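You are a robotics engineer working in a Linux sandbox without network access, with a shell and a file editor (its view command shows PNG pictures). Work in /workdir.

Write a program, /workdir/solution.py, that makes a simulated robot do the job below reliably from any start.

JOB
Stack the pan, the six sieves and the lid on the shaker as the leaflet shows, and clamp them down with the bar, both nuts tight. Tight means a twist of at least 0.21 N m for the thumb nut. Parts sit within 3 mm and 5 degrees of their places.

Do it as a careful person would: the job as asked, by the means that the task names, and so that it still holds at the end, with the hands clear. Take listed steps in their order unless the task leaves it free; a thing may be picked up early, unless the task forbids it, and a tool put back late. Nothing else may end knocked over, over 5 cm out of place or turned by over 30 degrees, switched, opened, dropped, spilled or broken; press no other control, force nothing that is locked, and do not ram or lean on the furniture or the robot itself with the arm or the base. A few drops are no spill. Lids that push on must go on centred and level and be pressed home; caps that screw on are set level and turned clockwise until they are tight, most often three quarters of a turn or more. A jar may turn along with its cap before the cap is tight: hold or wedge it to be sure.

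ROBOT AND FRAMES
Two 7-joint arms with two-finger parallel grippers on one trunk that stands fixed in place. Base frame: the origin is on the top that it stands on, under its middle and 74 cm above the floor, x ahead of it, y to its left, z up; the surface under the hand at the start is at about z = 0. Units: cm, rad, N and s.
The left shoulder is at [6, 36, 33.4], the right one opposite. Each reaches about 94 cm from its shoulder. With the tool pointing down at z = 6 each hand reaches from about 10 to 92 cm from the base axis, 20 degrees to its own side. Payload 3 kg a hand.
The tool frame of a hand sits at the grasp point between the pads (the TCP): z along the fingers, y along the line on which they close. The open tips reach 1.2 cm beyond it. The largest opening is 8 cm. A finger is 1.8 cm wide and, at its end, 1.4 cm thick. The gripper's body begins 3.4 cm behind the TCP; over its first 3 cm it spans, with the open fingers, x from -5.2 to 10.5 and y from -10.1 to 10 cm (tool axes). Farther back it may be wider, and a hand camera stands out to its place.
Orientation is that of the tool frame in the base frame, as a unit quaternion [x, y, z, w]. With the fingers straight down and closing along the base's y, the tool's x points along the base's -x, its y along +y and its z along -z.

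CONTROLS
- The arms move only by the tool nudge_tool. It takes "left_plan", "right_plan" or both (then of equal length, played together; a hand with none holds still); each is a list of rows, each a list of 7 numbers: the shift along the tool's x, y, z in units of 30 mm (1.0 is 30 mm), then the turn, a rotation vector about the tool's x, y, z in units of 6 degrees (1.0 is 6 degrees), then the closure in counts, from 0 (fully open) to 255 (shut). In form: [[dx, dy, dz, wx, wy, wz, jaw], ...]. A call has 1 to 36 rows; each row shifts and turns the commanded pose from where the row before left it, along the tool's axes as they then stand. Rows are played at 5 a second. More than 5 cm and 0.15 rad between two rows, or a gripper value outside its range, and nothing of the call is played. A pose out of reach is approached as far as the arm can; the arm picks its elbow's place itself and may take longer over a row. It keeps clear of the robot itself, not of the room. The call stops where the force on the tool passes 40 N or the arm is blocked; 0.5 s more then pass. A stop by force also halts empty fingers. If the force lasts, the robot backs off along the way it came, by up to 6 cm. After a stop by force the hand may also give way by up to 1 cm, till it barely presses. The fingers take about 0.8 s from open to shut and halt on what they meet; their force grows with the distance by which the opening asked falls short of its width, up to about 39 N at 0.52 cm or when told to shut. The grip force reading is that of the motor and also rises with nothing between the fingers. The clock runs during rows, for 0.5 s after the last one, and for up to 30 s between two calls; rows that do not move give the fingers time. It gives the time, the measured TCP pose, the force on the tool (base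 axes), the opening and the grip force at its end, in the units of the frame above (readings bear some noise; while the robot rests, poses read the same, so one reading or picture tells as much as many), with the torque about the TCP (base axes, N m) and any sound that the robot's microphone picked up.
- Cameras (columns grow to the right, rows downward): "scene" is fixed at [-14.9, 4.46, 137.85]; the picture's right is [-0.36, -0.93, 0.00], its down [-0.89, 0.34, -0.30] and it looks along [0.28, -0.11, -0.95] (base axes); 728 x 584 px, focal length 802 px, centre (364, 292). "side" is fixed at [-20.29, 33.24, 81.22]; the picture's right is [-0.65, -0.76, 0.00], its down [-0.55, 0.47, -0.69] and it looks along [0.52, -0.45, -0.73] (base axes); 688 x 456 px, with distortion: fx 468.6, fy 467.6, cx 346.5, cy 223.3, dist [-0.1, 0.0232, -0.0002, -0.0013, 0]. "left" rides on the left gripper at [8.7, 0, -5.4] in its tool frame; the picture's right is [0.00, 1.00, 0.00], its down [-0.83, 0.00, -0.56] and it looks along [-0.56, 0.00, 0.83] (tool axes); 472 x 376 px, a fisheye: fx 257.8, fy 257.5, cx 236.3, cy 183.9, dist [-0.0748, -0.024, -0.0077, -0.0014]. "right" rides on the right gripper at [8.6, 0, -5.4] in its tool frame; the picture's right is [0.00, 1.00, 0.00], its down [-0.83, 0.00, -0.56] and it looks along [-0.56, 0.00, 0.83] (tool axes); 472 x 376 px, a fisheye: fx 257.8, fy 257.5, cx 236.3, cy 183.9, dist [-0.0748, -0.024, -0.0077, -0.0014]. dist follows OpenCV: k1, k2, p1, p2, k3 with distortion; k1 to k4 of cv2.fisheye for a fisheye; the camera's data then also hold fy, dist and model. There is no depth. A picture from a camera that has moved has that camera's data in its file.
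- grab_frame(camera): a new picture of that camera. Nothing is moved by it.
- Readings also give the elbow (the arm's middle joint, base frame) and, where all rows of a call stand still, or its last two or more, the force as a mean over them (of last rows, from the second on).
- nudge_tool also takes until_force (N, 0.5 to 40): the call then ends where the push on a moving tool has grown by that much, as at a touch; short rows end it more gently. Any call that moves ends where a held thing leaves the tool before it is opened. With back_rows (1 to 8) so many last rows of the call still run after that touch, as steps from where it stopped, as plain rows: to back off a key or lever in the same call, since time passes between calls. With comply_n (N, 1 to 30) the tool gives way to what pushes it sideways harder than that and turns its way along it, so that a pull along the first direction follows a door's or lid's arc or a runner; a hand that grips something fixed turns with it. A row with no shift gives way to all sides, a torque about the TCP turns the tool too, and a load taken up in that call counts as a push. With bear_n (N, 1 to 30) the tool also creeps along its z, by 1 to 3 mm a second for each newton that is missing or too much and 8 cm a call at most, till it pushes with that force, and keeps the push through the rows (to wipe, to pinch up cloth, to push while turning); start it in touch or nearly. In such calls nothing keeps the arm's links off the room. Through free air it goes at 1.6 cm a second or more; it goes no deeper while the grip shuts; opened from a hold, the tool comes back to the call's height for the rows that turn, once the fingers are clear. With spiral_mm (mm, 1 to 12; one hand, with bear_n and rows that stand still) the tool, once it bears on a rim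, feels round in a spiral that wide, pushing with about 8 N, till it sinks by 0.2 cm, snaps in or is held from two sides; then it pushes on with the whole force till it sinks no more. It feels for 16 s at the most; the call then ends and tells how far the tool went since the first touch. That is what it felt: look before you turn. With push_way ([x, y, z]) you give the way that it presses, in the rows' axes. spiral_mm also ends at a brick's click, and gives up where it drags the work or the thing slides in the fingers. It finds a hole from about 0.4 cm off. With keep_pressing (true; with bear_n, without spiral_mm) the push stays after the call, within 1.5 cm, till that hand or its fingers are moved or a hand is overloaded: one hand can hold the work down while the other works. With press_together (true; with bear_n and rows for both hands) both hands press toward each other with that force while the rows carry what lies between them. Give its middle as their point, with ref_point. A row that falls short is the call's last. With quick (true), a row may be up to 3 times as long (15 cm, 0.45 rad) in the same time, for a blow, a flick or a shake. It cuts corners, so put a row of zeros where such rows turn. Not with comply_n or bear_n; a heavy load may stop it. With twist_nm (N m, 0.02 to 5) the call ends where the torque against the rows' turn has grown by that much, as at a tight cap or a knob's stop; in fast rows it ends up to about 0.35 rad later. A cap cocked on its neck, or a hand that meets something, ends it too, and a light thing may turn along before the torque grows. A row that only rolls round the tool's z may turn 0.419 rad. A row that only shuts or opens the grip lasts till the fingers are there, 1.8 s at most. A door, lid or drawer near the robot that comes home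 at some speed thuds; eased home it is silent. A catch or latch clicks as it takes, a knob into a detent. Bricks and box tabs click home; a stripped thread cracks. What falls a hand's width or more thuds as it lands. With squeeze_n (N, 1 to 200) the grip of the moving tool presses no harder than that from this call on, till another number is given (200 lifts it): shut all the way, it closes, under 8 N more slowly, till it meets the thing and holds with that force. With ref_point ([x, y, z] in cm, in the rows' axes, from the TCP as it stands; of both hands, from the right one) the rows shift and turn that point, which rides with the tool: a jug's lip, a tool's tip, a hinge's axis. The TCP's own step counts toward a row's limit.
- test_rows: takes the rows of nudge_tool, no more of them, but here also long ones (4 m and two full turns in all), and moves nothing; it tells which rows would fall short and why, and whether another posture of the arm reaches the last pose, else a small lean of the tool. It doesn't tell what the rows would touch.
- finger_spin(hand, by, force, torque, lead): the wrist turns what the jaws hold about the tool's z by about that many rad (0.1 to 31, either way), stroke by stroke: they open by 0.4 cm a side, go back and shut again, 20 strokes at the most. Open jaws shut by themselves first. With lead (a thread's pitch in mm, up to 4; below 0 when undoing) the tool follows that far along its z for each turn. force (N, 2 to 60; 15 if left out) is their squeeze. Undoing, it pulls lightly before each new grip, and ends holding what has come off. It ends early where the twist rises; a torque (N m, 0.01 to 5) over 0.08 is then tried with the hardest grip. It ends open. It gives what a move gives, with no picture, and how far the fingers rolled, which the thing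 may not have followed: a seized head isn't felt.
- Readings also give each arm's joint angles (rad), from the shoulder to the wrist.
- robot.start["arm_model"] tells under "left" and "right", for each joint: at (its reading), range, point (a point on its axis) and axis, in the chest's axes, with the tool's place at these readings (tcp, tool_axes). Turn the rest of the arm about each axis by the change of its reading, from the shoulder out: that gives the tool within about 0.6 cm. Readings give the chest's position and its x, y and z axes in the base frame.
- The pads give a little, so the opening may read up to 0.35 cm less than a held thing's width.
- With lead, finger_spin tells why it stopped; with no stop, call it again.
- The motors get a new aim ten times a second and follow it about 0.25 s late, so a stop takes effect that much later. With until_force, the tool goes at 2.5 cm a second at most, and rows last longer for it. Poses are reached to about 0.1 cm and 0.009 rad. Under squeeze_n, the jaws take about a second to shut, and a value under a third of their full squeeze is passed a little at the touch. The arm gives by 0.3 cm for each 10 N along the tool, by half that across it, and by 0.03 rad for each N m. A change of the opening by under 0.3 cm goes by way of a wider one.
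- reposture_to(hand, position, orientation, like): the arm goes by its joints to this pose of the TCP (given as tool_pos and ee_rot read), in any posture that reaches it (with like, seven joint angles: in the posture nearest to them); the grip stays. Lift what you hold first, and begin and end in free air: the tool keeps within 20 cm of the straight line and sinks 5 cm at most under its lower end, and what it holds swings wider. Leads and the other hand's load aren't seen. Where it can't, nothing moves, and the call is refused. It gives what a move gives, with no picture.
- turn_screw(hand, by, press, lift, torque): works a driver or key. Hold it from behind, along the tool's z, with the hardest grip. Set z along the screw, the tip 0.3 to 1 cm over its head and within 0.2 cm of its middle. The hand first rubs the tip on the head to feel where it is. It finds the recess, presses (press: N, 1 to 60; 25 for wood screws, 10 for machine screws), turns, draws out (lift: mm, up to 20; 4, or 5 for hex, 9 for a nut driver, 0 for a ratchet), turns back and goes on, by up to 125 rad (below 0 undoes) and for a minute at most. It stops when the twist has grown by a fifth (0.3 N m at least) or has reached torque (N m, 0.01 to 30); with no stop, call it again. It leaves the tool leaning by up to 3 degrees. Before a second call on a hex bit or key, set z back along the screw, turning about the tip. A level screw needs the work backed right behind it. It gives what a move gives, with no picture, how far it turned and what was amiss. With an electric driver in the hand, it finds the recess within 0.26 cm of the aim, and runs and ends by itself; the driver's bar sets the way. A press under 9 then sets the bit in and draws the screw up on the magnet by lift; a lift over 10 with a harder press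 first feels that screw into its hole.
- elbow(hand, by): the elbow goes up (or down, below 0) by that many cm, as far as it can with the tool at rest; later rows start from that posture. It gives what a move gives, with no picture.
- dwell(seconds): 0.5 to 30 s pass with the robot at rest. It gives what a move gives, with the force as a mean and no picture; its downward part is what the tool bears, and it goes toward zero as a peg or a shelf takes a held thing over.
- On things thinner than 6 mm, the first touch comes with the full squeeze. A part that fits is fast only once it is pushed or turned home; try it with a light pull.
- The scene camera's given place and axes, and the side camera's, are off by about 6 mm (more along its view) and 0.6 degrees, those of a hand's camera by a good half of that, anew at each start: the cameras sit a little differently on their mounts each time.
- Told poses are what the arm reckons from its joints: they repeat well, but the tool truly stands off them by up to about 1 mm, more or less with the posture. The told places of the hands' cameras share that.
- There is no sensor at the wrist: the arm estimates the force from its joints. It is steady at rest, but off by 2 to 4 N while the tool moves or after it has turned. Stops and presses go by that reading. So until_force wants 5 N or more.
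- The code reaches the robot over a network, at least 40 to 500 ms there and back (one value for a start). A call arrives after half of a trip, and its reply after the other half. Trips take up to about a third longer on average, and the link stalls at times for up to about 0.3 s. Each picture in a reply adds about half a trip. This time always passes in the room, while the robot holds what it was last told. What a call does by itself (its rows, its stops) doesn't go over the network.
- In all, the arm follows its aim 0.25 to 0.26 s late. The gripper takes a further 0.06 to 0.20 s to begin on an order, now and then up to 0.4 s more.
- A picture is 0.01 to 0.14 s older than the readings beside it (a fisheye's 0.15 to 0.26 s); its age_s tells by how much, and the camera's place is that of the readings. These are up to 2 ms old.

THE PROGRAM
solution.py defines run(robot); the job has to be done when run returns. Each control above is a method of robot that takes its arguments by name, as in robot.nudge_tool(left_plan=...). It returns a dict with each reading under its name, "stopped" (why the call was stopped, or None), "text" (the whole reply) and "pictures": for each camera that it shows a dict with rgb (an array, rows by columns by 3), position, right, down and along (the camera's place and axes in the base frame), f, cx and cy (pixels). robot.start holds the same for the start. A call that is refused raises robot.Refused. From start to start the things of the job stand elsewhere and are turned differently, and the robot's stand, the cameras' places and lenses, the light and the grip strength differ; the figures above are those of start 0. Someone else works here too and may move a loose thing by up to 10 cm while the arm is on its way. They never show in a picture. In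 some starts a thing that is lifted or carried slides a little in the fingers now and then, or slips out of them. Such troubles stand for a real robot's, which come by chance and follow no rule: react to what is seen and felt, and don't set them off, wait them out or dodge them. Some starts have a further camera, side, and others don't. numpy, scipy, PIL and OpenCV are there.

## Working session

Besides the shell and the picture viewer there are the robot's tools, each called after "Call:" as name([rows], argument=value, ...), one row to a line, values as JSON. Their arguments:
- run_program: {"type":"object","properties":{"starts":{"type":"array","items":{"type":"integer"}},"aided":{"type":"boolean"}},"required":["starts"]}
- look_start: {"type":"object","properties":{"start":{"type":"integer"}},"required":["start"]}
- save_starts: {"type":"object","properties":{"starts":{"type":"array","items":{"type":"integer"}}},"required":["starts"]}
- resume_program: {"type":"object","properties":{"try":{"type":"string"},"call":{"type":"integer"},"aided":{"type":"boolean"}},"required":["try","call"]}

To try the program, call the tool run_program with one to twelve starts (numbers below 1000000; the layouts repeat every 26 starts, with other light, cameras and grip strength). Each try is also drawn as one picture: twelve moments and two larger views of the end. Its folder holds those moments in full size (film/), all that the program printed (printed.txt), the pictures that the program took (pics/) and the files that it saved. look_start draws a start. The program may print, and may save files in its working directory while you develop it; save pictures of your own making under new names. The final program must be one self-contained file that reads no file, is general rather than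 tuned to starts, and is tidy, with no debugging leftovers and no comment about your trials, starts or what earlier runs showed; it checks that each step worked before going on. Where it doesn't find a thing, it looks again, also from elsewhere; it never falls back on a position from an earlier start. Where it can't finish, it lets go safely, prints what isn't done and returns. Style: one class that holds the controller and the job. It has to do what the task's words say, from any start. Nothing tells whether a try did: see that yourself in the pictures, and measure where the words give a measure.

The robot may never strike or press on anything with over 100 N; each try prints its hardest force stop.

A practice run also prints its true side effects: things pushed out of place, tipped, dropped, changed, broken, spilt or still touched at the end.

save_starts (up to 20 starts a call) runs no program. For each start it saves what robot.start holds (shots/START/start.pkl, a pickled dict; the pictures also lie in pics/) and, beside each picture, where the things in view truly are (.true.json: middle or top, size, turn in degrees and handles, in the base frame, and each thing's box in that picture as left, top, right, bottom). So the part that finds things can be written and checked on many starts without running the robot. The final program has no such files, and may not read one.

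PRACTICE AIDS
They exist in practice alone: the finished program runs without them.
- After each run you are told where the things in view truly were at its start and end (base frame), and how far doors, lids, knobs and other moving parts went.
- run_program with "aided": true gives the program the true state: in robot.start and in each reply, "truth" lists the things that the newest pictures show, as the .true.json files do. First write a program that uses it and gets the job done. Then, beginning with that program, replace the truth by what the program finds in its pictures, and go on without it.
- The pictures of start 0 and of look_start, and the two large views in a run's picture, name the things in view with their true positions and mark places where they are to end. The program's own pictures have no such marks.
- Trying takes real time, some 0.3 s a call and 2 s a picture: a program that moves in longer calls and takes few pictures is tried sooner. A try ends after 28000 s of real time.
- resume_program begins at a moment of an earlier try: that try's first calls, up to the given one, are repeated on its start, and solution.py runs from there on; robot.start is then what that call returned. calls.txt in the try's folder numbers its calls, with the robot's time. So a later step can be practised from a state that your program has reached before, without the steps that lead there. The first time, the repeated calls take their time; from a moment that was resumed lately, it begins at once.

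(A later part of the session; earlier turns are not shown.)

```bash
cd /workdir; ls; wc -l src/*; ls runs | tail -30; cat mk.sh
```

```text
dev
mk.sh
mont.py
pics
runs
shots
solution.py
src
src_bak1
src_bak2
src_bak3
start0
truth.py
v
  189 src/a_arm.py
  151 src/b_things.py
  111 src/c_see.py
  216 src/d_fit.py
  149 src/e_spot.py
  224 src/m_ctl.py
  121 src/n_plan.py
  175 src/o_look.py
  320 src/p_job.py
 1656 total
042_start20
042_start7
042_start9
043_start0
044_start0
045_start0
046_start78
046_start80
046_start81
046_start82
046_start83
046_start84
046_start85
046_start86
046_start87
046_start88
046_start92
046_start95
047_start111
047_start117
047_start119
047_start120
047_start122
047_start123
047_start124
047_start125
047_start126
047_start127
047_start128
047_start129
#!/bin/bash
cd /workdir; cat src/[a-y]_*.py > solution.py
for f in "$@"; do cat dev/$f.py >> solution.py; done
python -c "import ast;ast.parse(open('/workdir/solution.py').read())"
```

```bash
cd /workdir; cat src/a_arm.py src/b_things.py
```

```text
"""Stack the pan, the six sieves and the lid on the shaker and clamp them down.

Lengths are in cm, angles in rad, places in the base frame unless a name says otherwise.
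"""
from itertools import chain, islice, product

import cv2
import numpy as np
from scipy.optimize import least_squares
from scipy.sparse.csgraph import dijkstra
from scipy.spatial.transform import Rotation

# ---------------------------------------------------------------- the arms

HANDS = ("left", "right")
OTHER = {"left": "right", "right": "left"}
UP = np.array([0.0, 0.0, 1.0])
SHOULDER = {"left": np.array([6.0, 36.0, 33.4]), "right": np.array([6.0, -36.0, 33.4])}
MIRROR = {"left": np.array([-1.0, 1, -1, 1, -1, 1, -1]), "right": np.ones(7)}
UPPER_ARM = np.array([8.25, 0.0, 31.6])
FOREARM = np.array([-8.25, 0.0, 38.4])
WRIST_TO_TCP = np.array([-8.8, 0.0, 20.7])
JOINT_LOW = np.array([-2.862, -1.728, -2.862, 0.62, -2.862, -0.576, -3.648])
JOINT_HIGH = np.array([2.862, 1.728, 2.862, 3.037, 2.862, 3.124, 2.077])
JOINT_SPARE = np.array([0.27, 0.27, 0.27, 0.1, 0.27, 0.2, 0.27])

# Balls (x, y, z, radius) that cover each link, in that link's frame, and the gap that each link keeps.
LINK_BALLS = [np.array(balls, float) for balls in (
    [(0, 0, -14, 5.7), (0, -3, -7, 5.9), (0, -8, 0, 7.4)],
    [(0, 8, 0, 7.4), (0, 0, 0, 5.7), (0, 3, 7, 5.9), (0, 0, 14, 5.7), (0, 0, 20, 5.6)],
    [(2, 1.5, 25, 5.8), (5, 4, 29, 5.8), (8.25, 5.5, 31.6, 6)],
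    [(0, -5.5, 0, 6), (0, 0, 0, 5.6), (-4, -3.5, 4, 5.8), (-8.25, 0, 10, 5.6)],
    [(0, 0, -24, 6.6), (0, 1, -20, 6.4), (0, 5, -16, 5), (0, 7.5, -11, 4.6), (0, 8, -6, 5.2), (0, 8.2, 0, 6.9)],
    [(0, -1.3, 0, 5.3), (0, 3.6, 0, 5.2), (-8.8, 0, -4, 4.6), (-8.8, 0, 0, 4.6), (-8.8, 0, 4, 4.5),
     (-4.4, -2.1, -3.6, 3.6), (-4.4, -2.1, 1.8, 3.6), (-4.4, 1.5, -3.6, 3.6), (-4.4, 1.5, 1.8, 3.6)])]
LINK_GAP = (0.0, 2.0, 3.5, 3.5, 1.0, 0.7, 0.6)
HAND_BALLS = np.array([(0, y, -5.2, 1.9) for y in np.linspace(-8.6, 8.6, 9)]
                      + [(0, y, -9.4, 3.0) for y in np.linspace(-7.6, 7.6, 5)]
                      + [(0, 0, -14, 4.5), (0, 6.8, -13, 2.8), (0, -6.8, -13, 2.8), (9, 0, -6.9, 1.9), (5.5, 0, -8.3, 1.6)]
                      + [(-3.7, y, z, 1.6) for y in (-0.5, 0.5) for z in (-6, -8)])
# The room round the arms' feet that the robot keeps free by itself.
FOOT_BALLS = np.array([(x, y, z, r) for y in (36, -36)
                       for x, z, r in ((6, 1, 10.8), (6, 6.5, 10.8), (6, 12, 10.9), (-3, 2, 11.5))])
PARKED = np.array([0, -0.8, 0, 1.6, 0, 2.34, 0])
# A finger's half width, its thickness and how far it reaches beyond the TCP.
FINGER = np.array([0.9, 1.4, 1.2])
FINGER_GAP, SELF_GAP, OTHER_GAP, ROUTE_GAP, ROUTE_FLOOR = 0.25, 1.5, 2.0, 1.5, 4.5


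def rot_z(angle):
    c, s = np.cos(angle), np.sin(angle)
    o = np.zeros_like(c)
    return np.stack([c, -s, o, s, c, o, o, o, o + 1], -1).reshape(np.shape(angle) + (3, 3))


def rot_y(angle):
    c, s = np.cos(angle), np.sin(angle)
    o = np.zeros_like(c)
    return np.stack([c, o, s, o, o + 1, o, -s, o, c], -1).reshape(np.shape(angle) + (3, 3))


def rot_vec(vector):
    return Rotation.from_rotvec(vector).as_matrix()


def turn_between(axes, goal):
    """The rotation vector, in base axes, that takes axes to goal."""
    return Rotation.from_matrix(goal @ np.swapaxes(axes, -1, -2)).as_rotvec()


def tool_axes(yaw, lean=0.0):
    """Fingers down and the camera looking along yaw; with lean the fingers point that way too."""
    return rot_z(yaw) @ rot_y(np.pi - lean)


def link_frames(hand, q):
    """Origin and axes of each link for joint angles q (..., 7); the last frame is the tool's."""
    q = np.asarray(q, float) * MIRROR[hand]
    origin, axes, frames = SHOULDER[hand] + 0 * q[..., :3], np.eye(3), []
    offsets = {3: UPPER_ARM, 4: FOREARM, 6: WRIST_TO_TCP}
    for j in range(7):
        if j in offsets:
            origin = origin + axes @ offsets[j]
        axes = axes @ (rot_y if j % 2 else rot_z)(q[..., j])
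        frames.append((origin, axes))
    return frames


def tool_pose(hand, q):
    return link_frames(hand, q)[-1]


def within_limits(q, at_rest=False):
    """Whether the joints keep off their ends; a posture that the arm is sent to must keep farther off."""
    spare = JOINT_SPARE if at_rest else JOINT_SPARE / 2
    return ((q > JOINT_LOW + spare) & (q < JOINT_HIGH - spare)).all(-1)


def postures(hand, point, axes):
    """Joint angles that put the tool at this pose, sampled over the last joint's range."""
    q7 = np.linspace(JOINT_LOW[6], JOINT_HIGH[6], 160) * MIRROR[hand][6]
    wrist_axes = axes @ rot_z(-q7)
    back = SHOULDER[hand] - point + wrist_axes @ WRIST_TO_TCP
    upper, fore = np.linalg.norm(UPPER_ARM), np.linalg.norm(FOREARM)
    bend = ((back ** 2).sum(1) - upper ** 2 - fore ** 2) / (2 * upper * fore)
    q4 = (np.arccos(np.clip(bend, -1, 1)) + np.arctan2(UPPER_ARM[0], UPPER_ARM[2])
          - np.arctan2(FOREARM[0], FOREARM[2]))
    back4 = -FOREARM - rot_y(-q4) @ UPPER_ARM
    back6 = np.einsum("nji,nj->ni", wrist_axes, back)
    swing = back4[:, 2] / np.hypot(back6[:, 0], back6[:, 2])
    found = []
    for wrist_side in (1, -1):
        q6 = wrist_side * np.arccos(np.clip(swing, -1, 1)) - np.arctan2(back6[:, 0], back6[:, 2])
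        q6 = (q6 + 1.87) % (2 * np.pi) - 1.87
        back5 = np.einsum("nij,nj->ni", rot_y(q6), back6)
        q5 = np.arctan2(back4[:, 1], back4[:, 0]) - np.arctan2(back5[:, 1], back5[:, 0])
        q5 = (q5 + np.pi) % (2 * np.pi) - np.pi
        m = wrist_axes @ rot_y(-q6) @ rot_z(-q5) @ rot_y(-q4)
        for s in (1, -1):
            q = np.stack([np.arctan2(s * m[:, 1, 2], s * m[:, 0, 2]), s * np.arccos(np.clip(m[:, 2, 2], -1, 1)),
                          np.arctan2(s * m[:, 2, 1], -s * m[:, 2, 0]), q4, q5, q6, q7], 1) * MIRROR[hand]
            found.append(q[(abs(bend) < 1) & (abs(swing) < 1) & within_limits(q)])
    return np.concatenate(found)


def strain(q):
    """How awkward a posture is: twisted, stretched or near the end of a joint's range."""
    room = np.minimum(q - JOINT_LOW, JOINT_HIGH - q) - JOINT_SPARE
    return (q ** 2) @ [0.1, 0.05, 0.5, 0, 0.4, 0, 0.02] + (12 * np.maximum(0.25 - room, 0) ** 2).sum(-1)


def follow(hand, q, shift, turn=(0, 0, 0), steps=8):
    """The postures (steps + 1, n, 7) that arms at q (n, 7) pass when their tool moves in a straight line."""
    path = [np.array(q, float)]
    start, start_axes = tool_pose(hand, path[0])
    for k in range(1, steps + 1):
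        q = path[-1]
        goal, goal_axes = start + np.multiply(shift, k / steps), rot_vec(np.multiply(turn, k / steps)) @ start_axes
        for _ in range(2):
            frames = link_frames(hand, q)
            tcp, axes = frames[-1]
            spin = np.stack([a[..., 1 if j % 2 else 2] * MIRROR[hand][j] for j, (_, a) in enumerate(frames)], 1)
            lever = tcp[:, None] - np.stack([o for o, _ in frames], 1)
            jacobian = np.concatenate([np.cross(spin, lever) / 100, spin], 2)
            error = np.concatenate([(goal - tcp) / 100, turn_between(axes, goal_axes)], 1)
            gram = np.swapaxes(jacobian, 1, 2) @ jacobian + 1e-6 * np.eye(6)
            q = q + (jacobian @ np.linalg.solve(gram, error[..., None]))[..., 0]
        path.append(q)


def hand_balls(opening):
    fingers = [(0, s * (opening / 2 + out), z, r) for s in (1, -1) for out, z, r in ((0.7, 0.3, 0.9), (1.4, -2.2, 1.2))]
    return np.r_[HAND_BALLS, fingers]


def arm_balls(hand, q, tool_balls):
    """Centres (..., n, 3), radii and link numbers of the balls that cover an arm and what rides on its tool."""
    links = [balls * [1, MIRROR[hand][0], 1, 1] for balls in LINK_BALLS] + [tool_balls]
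    centres = [o[..., None, :] + b[:, :3] @ np.swapaxes(a, -1, -2) for (o, a), b in zip(link_frames(hand, q), links)]
    return (np.concatenate(centres, -2), np.concatenate([b[:, 3] for b in links]),
            np.concatenate([np.full(len(b), j) for j, b in enumerate(links)]))


def solid(centre, half=(0, 0, 0), rounding=0.0, axes=np.eye(3)):
    """An obstacle: a box with rounded edges, which may shrink to a rod or a ball."""
    return np.r_[centre, half, rounding, np.ravel(axes)]


def distance(points, solids):
    """From each point (..., 3) to the nearest of the solids."""
    nearest = np.full(points.shape[:-1], np.inf)
    for s in solids:
        out = np.maximum(abs((points - s[:3]) @ s[7:].reshape(3, 3)) - s[3:6], 0)
        nearest = np.minimum(nearest, np.sqrt(np.einsum("...i,...i", out, out)) - s[6])
    return nearest


def ball_gaps(centres, radii, others, other_radii):
    """The narrowest gap between the balls (..., n, 3) and the other balls (..., m, 3)."""
    square = ((centres ** 2).sum(-1)[..., None] + (others ** 2).sum(-1)[..., None, :]
              - 2 * centres @ np.swapaxes(others, -1, -2))
    return ((np.sqrt(np.maximum(square, 0)) - other_radii).min(-1) - radii).min(-1)


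def back_along(way, point, axes, length=np.inf):
    """The pose that lies so far back along a way from the pose at its end."""
    share = min(1.0, length / np.linalg.norm(way["back"]))
    return point + share * way["back"], rot_vec(share * way["turn"]) @ axes


# ---------------------------------------------------------------- the things

# The shaker: its ring, plate, box and rods (half sizes and heights).
RING_TOP = 5.9
PLATE_HALF, PLATE_TOP = (4.7, 7.7), 5.55
BOX_HALF, BOX_TOP = (7.0, 8.5), 4.5
STUD_SPAN, STUD_TOP = 6.2, 24.0
BAR_HALF = np.array([7.7, 1.6, 0.6])
LEAFLET_LEAN = 0.515
# The tool's height over the shaker before it goes down between the rods, and where one hand passes a part to the other.
HOVER = 31.0
HANDOVER = np.array([40.0, 0.0, 40.0])

# For each shape: its radius and height, its width where it is gripped, the height of the grip and the opening for it.
SHAPES = {
    "pan": dict(radius=2.95, height=2.7, width=5.9, grip=2.9, opening=7.7),
    "sieve": dict(radius=2.95, height=2.5, width=5.85, grip=2.1, opening=7.7),
    "lid": dict(radius=2.95, height=3.2, width=1.8, grip=2.8, opening=4.5),
    "nut": dict(radius=1.5, height=1.8, width=3.0, grip=1.6, opening=4.2),
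    "bar": dict(radius=7.9, height=1.2, width=3.2, grip=1.45, opening=4.4),
    "rest": dict(radius=5.2, height=1.4),
    "tin": dict(radius=3.9, height=9.0),
}
SHAPES.update({"upturned pan": dict(SHAPES["pan"], grip=2.1), "upturned sieve": dict(SHAPES["sieve"], grip=1.9),
               "upturned lid": dict(SHAPES["pan"], height=3.2), "upturned nut": dict(SHAPES["nut"], grip=1.35)})
UPRIGHT = ("pan", "sieve", "lid", "nut")
OTHER_SIDE = {shape: "upturned " + shape for shape in UPRIGHT}
OTHER_SIDE.update({other: shape for shape, other in OTHER_SIDE.items()})
LEANING_GRIP = {"pan": 2.3, "lid": 3.1, "nut": 1.9}
SIEVES = ("purple", "blue", "green", "yellow", "orange", "red")
# The height of each part's underside in the finished stack; for a nut, where it meets the top of its rod.
SEAT = dict(zip(("pan",) + SIEVES + ("lid", "bar", "nut"), (5.5, 7.7, 9.7, 11.7, 13.7, 15.7, 17.7, 19.6, 20.95, 22.9)))

# Leans (degrees), shifts along the thing and rolls (degrees) of grips: those that can seat it, and those that can lift it.
ANY_LEAN = (0, -7, 7, -15, 11, 15, -22, 22, -30, 30, -37, -45, -55)
GRIPS = {
    "disc": (((0, -45), (0,), (0,)), (ANY_LEAN, (0,), (0,))),
    "nut": (((0,), (0,), (0,)), (ANY_LEAN, (0,), (0,))),
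    "bar": (((0, -15, 15), (0, 2, -2), (0,)), ((0, -15, 15, -30, 30, -45), np.linspace(-6.4, 6.4, 9), (0, -9, 9, -18, 18))),
}
# The shifts along a flat thing at which the shut fingers may press on it to drag it out of a corner.
DRAGS = {"nut": (0,), "bar": (3.5, -3.5)}
# The lines to try for coming down on a thing (see approaches), and the cost from which a grip counts as awkward.
GRIP_LINES = ((28, 0, 0), (16, 0, 0), (14, 10, 0), (14, -10, 0), (8, 0, 0), (9, 9, 0.4), (9, -9, -0.4))
AWKWARD = 7.5

# What is put on the shaker, in order: its name and its offset along the line of the rods.
STEPS = [(name, 0.0) for name in ("pan", *SIEVES, "lid", "bar")] + [("nut", STUD_SPAN), ("nut", -STUD_SPAN)]
# How far over its seat a part is clear of all that it could land on, and the level shifts that feel for the seat.
CLEAR = {"bar": 3.7, "nut": 1.8}
FEELERS = np.r_[np.zeros((1, 3)), 0.2 * rot_z(np.radians([0, 180, 90, 270]))[:, :, 0],
                0.38 * rot_z(np.radians([45, 135, 225, 315]))[:, :, 0]]
SQUEEZE = 30
# A nut's pitch (mm), the least and the most turn that run it down, and the height at which it is home.
NUT_PITCH, NUT_RUN, NUT_OVERRUN, NUT_HOME = 1.25, 25.0, 45.0, 22.1
# The turn of a stroke that tightens a nut, the twists (N m) asked of one stroke after another, and the least that will do.
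STROKE, TWISTS, TIGHT = 0.7, (0.5, 0.5, 0.45, 0.4, 0.35, 0.3, 0.25), 0.21


def shape_of(name):
    return "sieve" if name in SIEVES else name


def held_as(shape, lean=0.0, shift=0.0):
    """A load: where a thing is in the tool's frame when the tool grips it leaning and shifted along its x."""
    axes = tool_axes(0.0, lean).T
    height = LEANING_GRIP.get(shape, SHAPES[shape]["grip"]) if lean else SHAPES[shape]["grip"]
    return dict(shape=shape, at=-axes @ [shift, 0, height], axes=axes, lean=lean, shift=shift)


def tool_for(load, at, axes):
    """The tool's pose that has the load at this pose."""
    tool = axes @ load["axes"].T
    return at - tool @ load["at"], tool


def grip_pose(thing, grip):
    """The tool's pose for a grip on a thing, raised where the fingers would reach below the grip's floor."""
    point, axes = tool_for(grip["load"], thing["at"], thing["axes"] @ rot_z(grip["spin"]) @ rot_vec([grip["roll"], 0, 0]))
    lowest = point[2] - abs(axes[2]) @ (FINGER + [0, grip["opening"] / 2, 0])
    return point + max(grip["floor"] - lowest, 0) * UP, axes


def grip_goal(thing, grip):
    point, axes = grip_pose(thing, grip)
    return dict(grip, point=point, axes=axes)


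def takes_hold(thing, goal):
    """Whether the jaws are level enough to come down beside a thing, and deep enough to hold it."""
    height = (goal["point"] - thing["at"]) @ thing["axes"][:, 2]
    return abs(goal["axes"][2, 1]) < 0.35 and height < SHAPES[thing["shape"]]["grip"] + 0.66


def middle_of(thing):
    """A thing's place ("at") is that of the middle of its underside."""
    return thing["at"] + thing["axes"][:, 2] * SHAPES[thing["shape"]]["height"] / 2


def stands(thing):
    """Whether a round thing stands upright with all of its rim on the bench."""
    rim = thing["at"][2] + SHAPES[thing["shape"]]["radius"] * np.hypot(*thing["axes"][:2, 2])
    return thing["shape"] in UPRIGHT and rim < 0.5


def thing_solids(thing):
    shape, at, axes, middle = SHAPES[thing["shape"]], thing["at"], thing["axes"], middle_of(thing)
    if thing["shape"] == "bar":
        return [solid(middle, BAR_HALF, 0.0, axes)]
    if thing["shape"] == "rest":
        blocks = [solid(middle + x * axes[:, 0], (0.8, 2.7, 0.7), 0.0, axes) for x in (4, -4)]
        return blocks + [solid(at, (4, 1, 0.5), 0.0, axes)]
    if thing["shape"] == "tin":
        return [solid(at, (0, 0, shape["height"] - 2), shape["radius"])]
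    return [solid(middle - 0.3 * UP, rounding=shape["radius"])]


def load_balls(load):
    """Balls that cover a held thing, whose place is given in the tool's frame."""
    if load["shape"] == "bar":
        return np.array([np.r_[middle_of(load) + x * load["axes"][:, 0], 1.8] for x in np.linspace(-6.3, 6.3, 6)])
    return np.array([np.r_[middle_of(load), SHAPES[load["shape"]]["radius"]]])


def shaker_solids(shaker):
    axes = rot_z(shaker[2])
    rods = [solid(np.r_[shaker[:2], 14] + s * STUD_SPAN * axes[:, 1], (0, 0, STUD_TOP - 14.4), 0.5) for s in (1, -1)]
    return rods + [solid(np.r_[shaker[:2], 0], (*BOX_HALF, BOX_TOP), 0.0, axes),
                   solid(np.r_[shaker[:2], 0], (*PLATE_HALF, PLATE_TOP), 0.0, axes),
                   solid(np.r_[shaker[:2], 0], (1.0, 10.0, 0.8), 0.0, axes)]


def room_solids(shaker):
    """The walls behind and to the left of the bench that the shaker is bolted to, and the next workplace on it."""
    x, y = shaker[:2]
    return [solid((x + 139, 0, 0), (100, 300, 300)), solid((0, y + 158, 0), (300, 100, 300)),
            solid((x + 35, y - 103, 0), (50, 50, 10)), solid((x + 68, y - 125, 0), (50, 50, 28))]


def pole_solids():
    """The robot's camera pole with its foot and clamp."""
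    return [solid((0, 0, 1), rounding=5.8), solid((0, 0, 5), rounding=4.0), solid((-2, 0, 9.3), (8.7, 2.4, 0.5), 0.5),
            solid((-9.5, 0, 60), (0, 0, 50), 2.5, rot_y(-0.149))]


def leaflet_solid(foot, yaw):
    """The leaflet, which leans back from the middle of its foot."""
    axes = rot_z(yaw) @ rot_y(LEAFLET_LEAN)
    return solid(np.r_[foot, 0] + axes @ [10, 0, 15.5], (10, 21.5, 15.5), 0.6, axes)
```

```bash
cd /workdir; cat src/m_ctl.py src/n_plan.py
```

```text
class Stuck(Exception):
    """The job can't go on."""


class SieveStacker:
    """Drives the two arms and does the job."""

    def __init__(self, robot):
        self.robot = robot
        self.state = robot.start
        self.aim = {hand: self.pose(hand) for hand in HANDS}
        self.opening = {hand: 8.0 for hand in HANDS}
        self.held = {hand: None for hand in HANDS}
        self.things = []
        self.fixtures = pole_solids()
        self.mounts = {camera: np.zeros(6) for camera in (*HANDS, "scene")}
        self.shaker = None
        self.shaker_for = {}
        self.failed = []
        self.placed = []
        self.seats = {}
        self.working = None
        self.fell_at = None
        self.trail = {hand: [] for hand in HANDS}

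    # ------------------------------------------------------------ readings

    def joints(self, hand):
        return np.array(self.state[hand + "_joint angles"], float)

    def pose(self, hand):
        return (np.array(self.state[hand + "_tool_pos"], float),
                Rotation.from_quat(self.state[hand + "_ee_rot"]).as_matrix())

    def width(self, hand):
        return self.state[hand + "_width"]

    def stopped_by(self, words):
        return words in (self.state["stopped"] or "")

    # ------------------------------------------------------------ free room

    def obstacles(self, ignore=None, loose=True):
        """What the arms keep off, as solids; ignore is a thing, or "stack"."""
        solids = self.fixtures + [s for thing in self.things if loose and thing is not ignore for s in thing_solids(thing)]
        if self.placed and ignore != "stack":
            top = max(SEAT[name] for name in self.placed) + 3
            half = (1.5, STUD_SPAN if "bar" in self.placed else 1.5, top - 1.3)
            solids.append(solid(np.r_[self.shaker[:2], 0], half, 1.3, rot_z(self.shaker[2])))
        return solids

    def tool_balls(self, hand):
        """The hand, its fingers and what they hold."""
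        load = self.held[hand]
        return np.r_[hand_balls(SHAPES[load["shape"]]["width"]), load_balls(load)] if load else hand_balls(self.opening[hand])

    def clearance(self, hand, q, solids, tool_balls, other_q=PARKED, slack=0.0):
        """The room to spare in each of the postures q (..., 7); below zero the arm comes too near something.

        The links behind the wrist may use up slack of their gaps.
        """
        centres, radii, link = arm_balls(hand, q, tool_balls)
        radii = radii - slack * (link < 5)
        fingers = np.arange(len(link)) >= len(link) - len(tool_balls) + len(HAND_BALLS)
        room = np.minimum(distance(centres, solids), np.where(fingers, np.inf, centres[..., 2]))
        room -= radii + np.where(fingers, FINGER_GAP, np.take(LINK_GAP, link))
        others, other_radii, _ = arm_balls(OTHER[hand], other_q, hand_balls(8))
        far, near = link >= 5, link < 2
        return np.minimum.reduce([
            room[..., link > 0].min(-1),
            ball_gaps(centres, radii, others, other_radii + OTHER_GAP),
            ball_gaps(centres[..., far, :], radii[far], centres[..., near, :], radii[near] + SELF_GAP),
            ball_gaps(centres[..., link >= 3, :], radii[link >= 3], FOOT_BALLS[:, :3], FOOT_BALLS[:, 3])])

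    def approaches(self, goals, solids, tool_balls, lines=((0, 0, 0),)):
        """Ways to come in a straight line to one of the goals, roughly the best first.

        A goal is a dict with hand, point, axes and cost. A way adds the shift (back) and the turn to where that
        line begins, the posture there (top) and that at the goal (end). Each of the lines to try is a rise, a level
        shift square to the jaws and a change of the lean.
        """
        choices = []
        balls = np.reshape([goal["point"] + tool_balls[:, :3] @ goal["axes"].T for goal in goals], (-1, len(tool_balls), 3))
        off_feet = ball_gaps(balls, tool_balls[:, 3], FOOT_BALLS[:, :3], FOOT_BALLS[:, 3]) > 0
        for goal, room in zip(goals, (distance(balls, solids) - tool_balls[:, 3]).min(1) * off_feet):
            if room > FINGER_GAP:
                q = postures(goal["hand"], goal["point"], goal["axes"])
                q = q[np.argsort(strain(q))[:60:3]]
                setbacks = sum(2 * (abs(q - way["end"]).max(1) < 1.0) for way in self.failed if way["hand"] == goal["hand"])
                choices += [(cost, goal, row) for cost, row in zip(strain(q) + goal["cost"] + 2 / (0.3 + room) + setbacks, q)]
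        choices.sort(key=lambda choice: choice[0])
        for first in range(0, min(len(choices), 1800), 60):
            ways = []
            for hand in HANDS:
                batch = [choice for choice in choices[first:first + 60] if choice[1]["hand"] == hand]
                q = np.reshape([choice[2] for choice in batch], (-1, 7))
                left = np.flatnonzero(self.clearance(hand, q, solids, tool_balls) > 0)
                for rank, (rise, aside, lean) in enumerate(lines):
                    if not len(left):
                        break
                    jaws = np.array([batch[k][1]["axes"][:, 1] for k in left])
                    back, turn = rise * UP + aside * np.cross(jaws, UP), -lean * jaws
                    path = follow(hand, q[left], back, turn, steps=int(np.linalg.norm(back[0]) / 2.5) + 1)
                    room = self.clearance(hand, path, solids, tool_balls).min(0)
                    good = (room > 0) & within_limits(path).all(0) & within_limits(path[-1], at_rest=True)
                    for k in np.flatnonzero(good):
                        cost, goal, _ = batch[left[k]]
                        cost += (strain(path[:, k]).max() / 2 + 0.2 * rank + 0.3 / (0.5 + room[k])
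                                 + 0.05 * abs(path[-1, k] - self.joints(hand)).sum())
                        ways.append(dict(goal, back=back[k], turn=turn[k], top=path[-1, k], end=path[0, k], cost=cost))
                    left = left[~good]
            yield from sorted(ways, key=lambda way: way["cost"])

    def line_is_free(self, hand, point, axes, ignore=None):
        start, start_axes = self.aim[hand]
        path = follow(hand, self.joints(hand)[None], point - start, turn_between(start_axes, axes))
        balls = hand_balls(self.opening[hand] or self.width(hand))
        return self.clearance(hand, path, self.obstacles(ignore), balls, slack=0.6).min() > -0.25

    def route(self, hand, goal, ceiling):
        """Postures that lead the arm to the goal along free straight lines in its joints, or None.

        The tool keeps under the ceiling, and a load is kept roughly upright.
        """
        solids, tool_balls = self.obstacles() + [solid((0, 0, -10), (300, 300, 0), 10 + ROUTE_FLOOR)], self.tool_balls(hand)
        nodes = ends = np.array([self.joints(hand), goal])

        def room(q):
            return self.clearance(hand, q, solids, tool_balls, self.joints(OTHER[hand]))

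        def upright(q):
            tcp, axes = tool_pose(hand, q)
            return (axes[..., 2, 2] < steepest) & (tcp[..., 2] < ceiling)

        end_room, (end_tcp, end_axes) = np.minimum(room(ends) - 0.2, ROUTE_GAP), tool_pose(hand, ends)
        steepest = max(-0.2 if self.held[hand] else 0.5, *(end_axes[:, 2, 2] + 0.15))
        vias = [[swing, lean, 0, bend, 0, np.pi - lean - bend + tip, ends[:, 6].mean()] for swing in np.linspace(-1.5, 1.5, 7)
                for lean, bend, tip in ((-0.2, 1.9, 0), (0.3, 1.3, 0), (-0.8, 2.1, 0.3))]
        for shift in ((0, 0, 12), (10, 0, 10), (8, 8, 8), (8, -8, 8)):
            vias += list(follow(hand, ends, shift, steps=3)[-1])
        vias, tested, chance = np.array(vias + self.trail[hand][-6:]), {}, np.random.default_rng(len(self.failed))
        for spread in (0.25, 0.4, 0.6, 0.6):
            nodes = np.r_[nodes, vias[within_limits(vias, at_rest=True) & upright(vias) & (room(vias) > ROUTE_GAP)][:50]]
            lengths = np.linalg.norm((nodes[:, None] - nodes) * [1, 1, 1, 1, 0.5, 0.5, 0.1], axis=2) + 0.5
            for _ in range(50):
                for (a, b), free in tested.items():
                    lengths[a, b] = lengths[b, a] = lengths[a, b] * free
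                reach, before = dijkstra(lengths, indices=1, return_predecessors=True)
                if np.isinf(reach[0]):
                    break
                stops = [0]
                while stops[-1] != 1:
                    stops.append(before[stops[-1]])
                for a, b in zip(stops, stops[1:]):
                    if (a, b) not in tested:
                        path = np.linspace(nodes[a], nodes[b], int(abs(nodes[a] - nodes[b]).max() / 0.06) + 2)
                        away = np.linalg.norm(tool_pose(hand, path)[0][:, None] - end_tcp, axis=2)
                        spare = np.minimum((end_room + np.maximum(away - 10, 0) / 10).min(1), ROUTE_GAP)
                        tested[a, b] = upright(path[1:]).all() and (room(path) > spare).all()
                    if not tested[a, b]:
                        break
                else:
                    return nodes[stops[1:]]
            share = np.clip(chance.uniform(-0.5, 1.5, (400, 1)), 0, 1)
            vias = ends[0] + share * (ends[1] - ends[0]) + chance.normal(0, spread, (400, 7))
        return None

    # ------------------------------------------------------------ moves

    def take_reply(self, hand, reply):
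        self.state = reply
        if self.held[hand] and (self.stopped_by("left the tool") or self.width(hand) < 0.5):
            print(f"The {self.held[hand]['shape']} slipped out of the {hand} hand.")
            self.held[hand], self.fell_at = None, self.pose(hand)[0]

    def nudge(self, hand, rows, **options):
        jaw = 255 if self.opening[hand] == 0 else round(255 * (1 - self.opening[hand] / 8))
        plan = [[float(v) for v in row] + [jaw] for row in rows]
        self.take_reply(hand, self.robot.nudge_tool(**{hand + "_plan": plan}, **options))

    def slide(self, hand, point, axes=None, step=3.5, turn_step=0.12, **options):
        """Moves the tool in a straight line; tells whether it got there."""
        start, start_axes = self.aim[hand]
        axes = start_axes if axes is None else axes
        shift, turn = point - start, turn_between(start_axes, axes)
        count = int(min(35, max(np.linalg.norm(shift) / step, np.linalg.norm(turn) / turn_step))) + 1
        passed = rot_vec(np.outer(np.arange(count) / count, turn)) @ start_axes
        self.nudge(hand, np.c_[shift @ passed / 3, turn @ passed / np.radians(6)] / count, **options)
        now, now_axes = self.pose(hand)
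        there = (not self.state["stopped"] and np.linalg.norm(now - point) < 0.6
                 and np.linalg.norm(turn_between(now_axes, axes)) < 0.05)
        self.aim[hand] = (np.array(point, float), axes) if there else (now, now_axes)
        return there

    def set_opening(self, hand, opening, **options):
        self.opening[hand] = opening
        self.nudge(hand, np.zeros((1, 6)), **options)

    def swing(self, hand, q, halvings=2):
        """Moves the arm by its joints to a posture close by, in shorter steps where the robot refuses."""
        point, axes = tool_pose(hand, q)
        try:
            self.take_reply(hand, self.robot.reposture_to(hand=hand, position=point.tolist(), like=q.tolist(),
                                                          orientation=Rotation.from_matrix(axes).as_quat().tolist()))
        except self.robot.Refused:
            return halvings > 0 and all(self.swing(hand, stop, halvings - 1) for stop in ((self.joints(hand) + q) / 2, q))
        there = not self.state["stopped"] and np.linalg.norm(self.pose(hand)[0] - point) < 0.6
        self.aim[hand] = (point, axes) if there else self.pose(hand)
        return there and abs(self.joints(hand) - q).max() < 0.45

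    def travel(self, hand, goal):
        """Takes the arm through free air to a posture; tells whether it got there."""
        stops = self.route(hand, goal, 42) if self.held[hand] else None
        if stops is None:
            stops = self.route(hand, goal, np.inf)
        for stop in () if stops is None else stops:
            start = self.joints(hand)
            self.trail[hand].append(start)
            count = int((abs(stop - start) / [1.1, 1.1, 1.1, 1.1, 1.4, 1.4, 3.0]).max()) + 1
            if not all(self.swing(hand, q) for q in np.linspace(start, stop, count + 1)[1:]):
                return False
        return stops is not None

    def park(self, hand):
        return any(abs(self.joints(hand) - PARKED).max() < 0.2 or self.travel(hand, PARKED) for _ in range(2))

    def reach(self, ways):
        """Takes an arm to the top of the first of the ways that it can get to, and returns that way."""
        loads, known = dict(self.held), len(self.failed)
        for way in islice(ways, 40):
            hand = way["hand"]
            if any(old["hand"] == hand and abs(old["top"] - way["top"]).max() < 0.3 for old in self.failed[known:]):
                continue
            there = self.park(OTHER[hand]) and self.travel(hand, way["top"])
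            if self.held[hand] is not loads[hand]:
                return None
            if there:
                return way
            self.failed.append(way)
            if len(self.failed) > known + 6:
                break
        return None

    # ------------------------------------------------------------ choosing views, grips and spots

    def view_ways(self, target, heights, hands, yaws):
        """Ways to a pose from which a hand's camera looks aslant at a target."""
        goals = []
        for hand, height, yaw, slant in product(hands, heights, np.radians(yaws), (0.6, 0.9, 0.3)):
            point = np.r_[target[:2], height] - (slant * (height + 5.4 - target[2]) - 8.7) * rot_z(yaw)[:, 0]
            cost = height / 10 + 4 * abs(slant - 0.7) + 0.5 * (hand != self.working)
            goals.append(dict(hand=hand, point=point, axes=tool_axes(yaw), cost=cost))
        return self.approaches(goals, self.obstacles(), hand_balls(8))

    def seat_place(self, hand, name, offset=0.0):
        """Where a part's underside belongs, as that arm reckons it."""
        shaker = self.shaker_for.get(hand, self.shaker)
        return np.r_[shaker[:2], SEAT[name]] + offset * rot_z(shaker[2])[:, 1]

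    def seat_ways(self, hand, name, load, offset=0.0):
        """Ways to bring a load down on its seat on the shaker; offset is along the line of the rods."""
        at, goals = self.seat_place(hand, name, offset), []
        for yaw in np.radians((90, -90) if name == "bar" else (54, 126, -54, -126, 0, 180)):
            point, axes = tool_for(load, at, rot_z(self.shaker[2] + yaw))
            goals.append(dict(hand=hand, point=point, axes=axes, cost=0.0, yaw=self.shaker[2] + yaw))
        balls = hand_balls(SHAPES[load["shape"]]["width"] + 1.2)
        return self.approaches(goals, self.obstacles("stack"), balls, [(HOVER - goals[0]["point"][2], 0, 0)])

    def seat_cost(self, hand, name, load, offset):
        """How well this hand could seat a part gripped so; None where it can't."""
        key = (hand, name, load["lean"], load["shift"], offset)
        if key not in self.seats:
            way = next(self.seat_ways(hand, name, load, offset), None)
            self.seats[key] = way and way["cost"]
        return self.seats[key]

    def grip_ways(self, thing, name, offset, direct):
        """Ways to grip a thing: so that it can go directly on to its seat, or else anyhow."""
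        shape = thing["shape"]
        leans, shifts, rolls = GRIPS[shape if shape in GRIPS else "disc"][not direct]
        spins = (0, 180) if shape == "bar" else range(0, 360, 15 if direct else 10)
        opening, goals = SHAPES[shape]["opening"], []
        for hand, lean, shift, roll in product(HANDS, np.radians(leans), shifts, np.radians(rolls)):
            load = held_as(shape, lean, shift)
            onward = self.seat_cost(hand, name, load, offset) if direct else 0.0
            if onward is not None:
                cost = onward + 2.5 * abs(lean) + 0.3 * abs(shift) + 0.5 * (hand != self.working)
                grip = dict(hand=hand, cost=cost, load=load, roll=roll, floor=0.05, opening=opening, direct=direct)
                goals += [grip_goal(thing, dict(grip, spin=spin)) for spin in np.radians(spins)]
        goals = [dict(goal, cost=goal["cost"] + 8 * abs(goal["axes"][2, 1])) for goal in goals if takes_hold(thing, goal)]
        return self.approaches(goals, self.obstacles(thing), hand_balls(opening), GRIP_LINES)

    def drag_ways(self, thing, name, offset):
        """Ways to press the shut fingers on a flat thing and to pull it along the bench to where it can be gripped."""
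        shape, solids, body, goals = thing["shape"], self.obstacles(thing), load_balls(thing), []
        if shape not in DRAGS or thing["at"][2] > 0.35:
            return
        spins = np.radians(range(0, 360, 15))
        for hand, lean, shift, spin in product(HANDS, (0, -0.25, 0.25, -0.5, 0.5), DRAGS[shape], spins):
            load = held_as(shape, lean)
            load["at"] -= shift * load["axes"] @ rot_z(-spin)[:, 0]
            goals.append(grip_goal(thing, dict(hand=hand, cost=5 * abs(lean), load=load, spin=spin, roll=0, opening=0,
                                               floor=SHAPES[shape]["height"])))
        ways = list(islice(self.approaches(goals, solids, hand_balls(0), GRIP_LINES), 60))
        for direct, length, yaw in product((True, False) if ways else (), (7, 14, 21), np.radians(range(0, 360, 10))):
            pull = length * rot_z(yaw)[:, 0]
            room = (distance(body[:, :3] + np.linspace(0, 1, 12)[:, None, None] * pull, solids) - body[:, 3]).min(1)
            if (room.min() > min(room[0], 0.5) - 0.05 and room[-1] > 2
                    and next(self.grip_ways(dict(thing, at=thing["at"] + pull), name, offset, direct), None)):
                for way in ways:
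                    hand = way["hand"]
                    path = follow(hand, follow(hand, way["top"][None], -way["back"], -way["turn"])[-1], pull)
                    if within_limits(path).all() and self.clearance(hand, path, solids, hand_balls(0)).min() > 0:
                        yield dict(way, pull=pull)
                        break

    def pick_ways(self, thing, name, offset):
        """An awkward direct grip gives way to lifting the thing to a better spot; where grips fail, it is dragged."""
        drags = self.drag_ways(thing, name, offset)
        if thing["misses"] > 2:
            yield from islice(drags, 2)
        first = list(islice(self.grip_ways(thing, name, offset, True), 4))
        easy = [way for way in first if way["cost"] < AWKWARD or thing.get("shifted")]
        yield from chain(easy, islice(self.grip_ways(thing, name, offset, False), 4), first[len(easy):], drags)

    def spot_ways(self, hand, name=None, offset=0.0):
        """Ways to set the load down on a free spot; with a name, one from which it can be taken on to that seat."""
        load, solids = self.held[hand], self.obstacles()
        spots = at_height(np.mgrid[-10:20:4, -40:44:4].reshape(2, -1).T + self.shaker[:2], 0.0)
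        free = np.minimum(distance(spots + 2 * UP, solids), 12)
        reach = np.array([np.linalg.norm(spots[:, :2] - SHOULDER[h][:2], axis=1) for h in HANDS])
        awkward = (np.maximum(38 - reach, 0) + np.maximum(reach - 70, 0)).sum(0)
        for k in np.argsort(awkward / 2 - free)[:25]:
            if free[k] < SHAPES[load["shape"]]["radius"] + 2:
                continue
            goals = []
            for yaw in np.radians(np.arange(0, 360, 30)):
                point, axes = tool_for(load, spots[k], rot_z(yaw))
                goals.append(dict(hand=hand, point=point, axes=axes, cost=0.0, at=spots[k], yaw=yaw))
            for way in islice(self.approaches(goals, solids, hand_balls(SHAPES[load["shape"]]["opening"]), GRIP_LINES[:2]), 1):
                there = dict(shape=load["shape"], at=spots[k], axes=rot_z(way["yaw"] * (load["shape"] == "bar")))
                if name is None or next(self.grip_ways(there, name, offset, True), None):
                    yield dict(way, thing=there)
```

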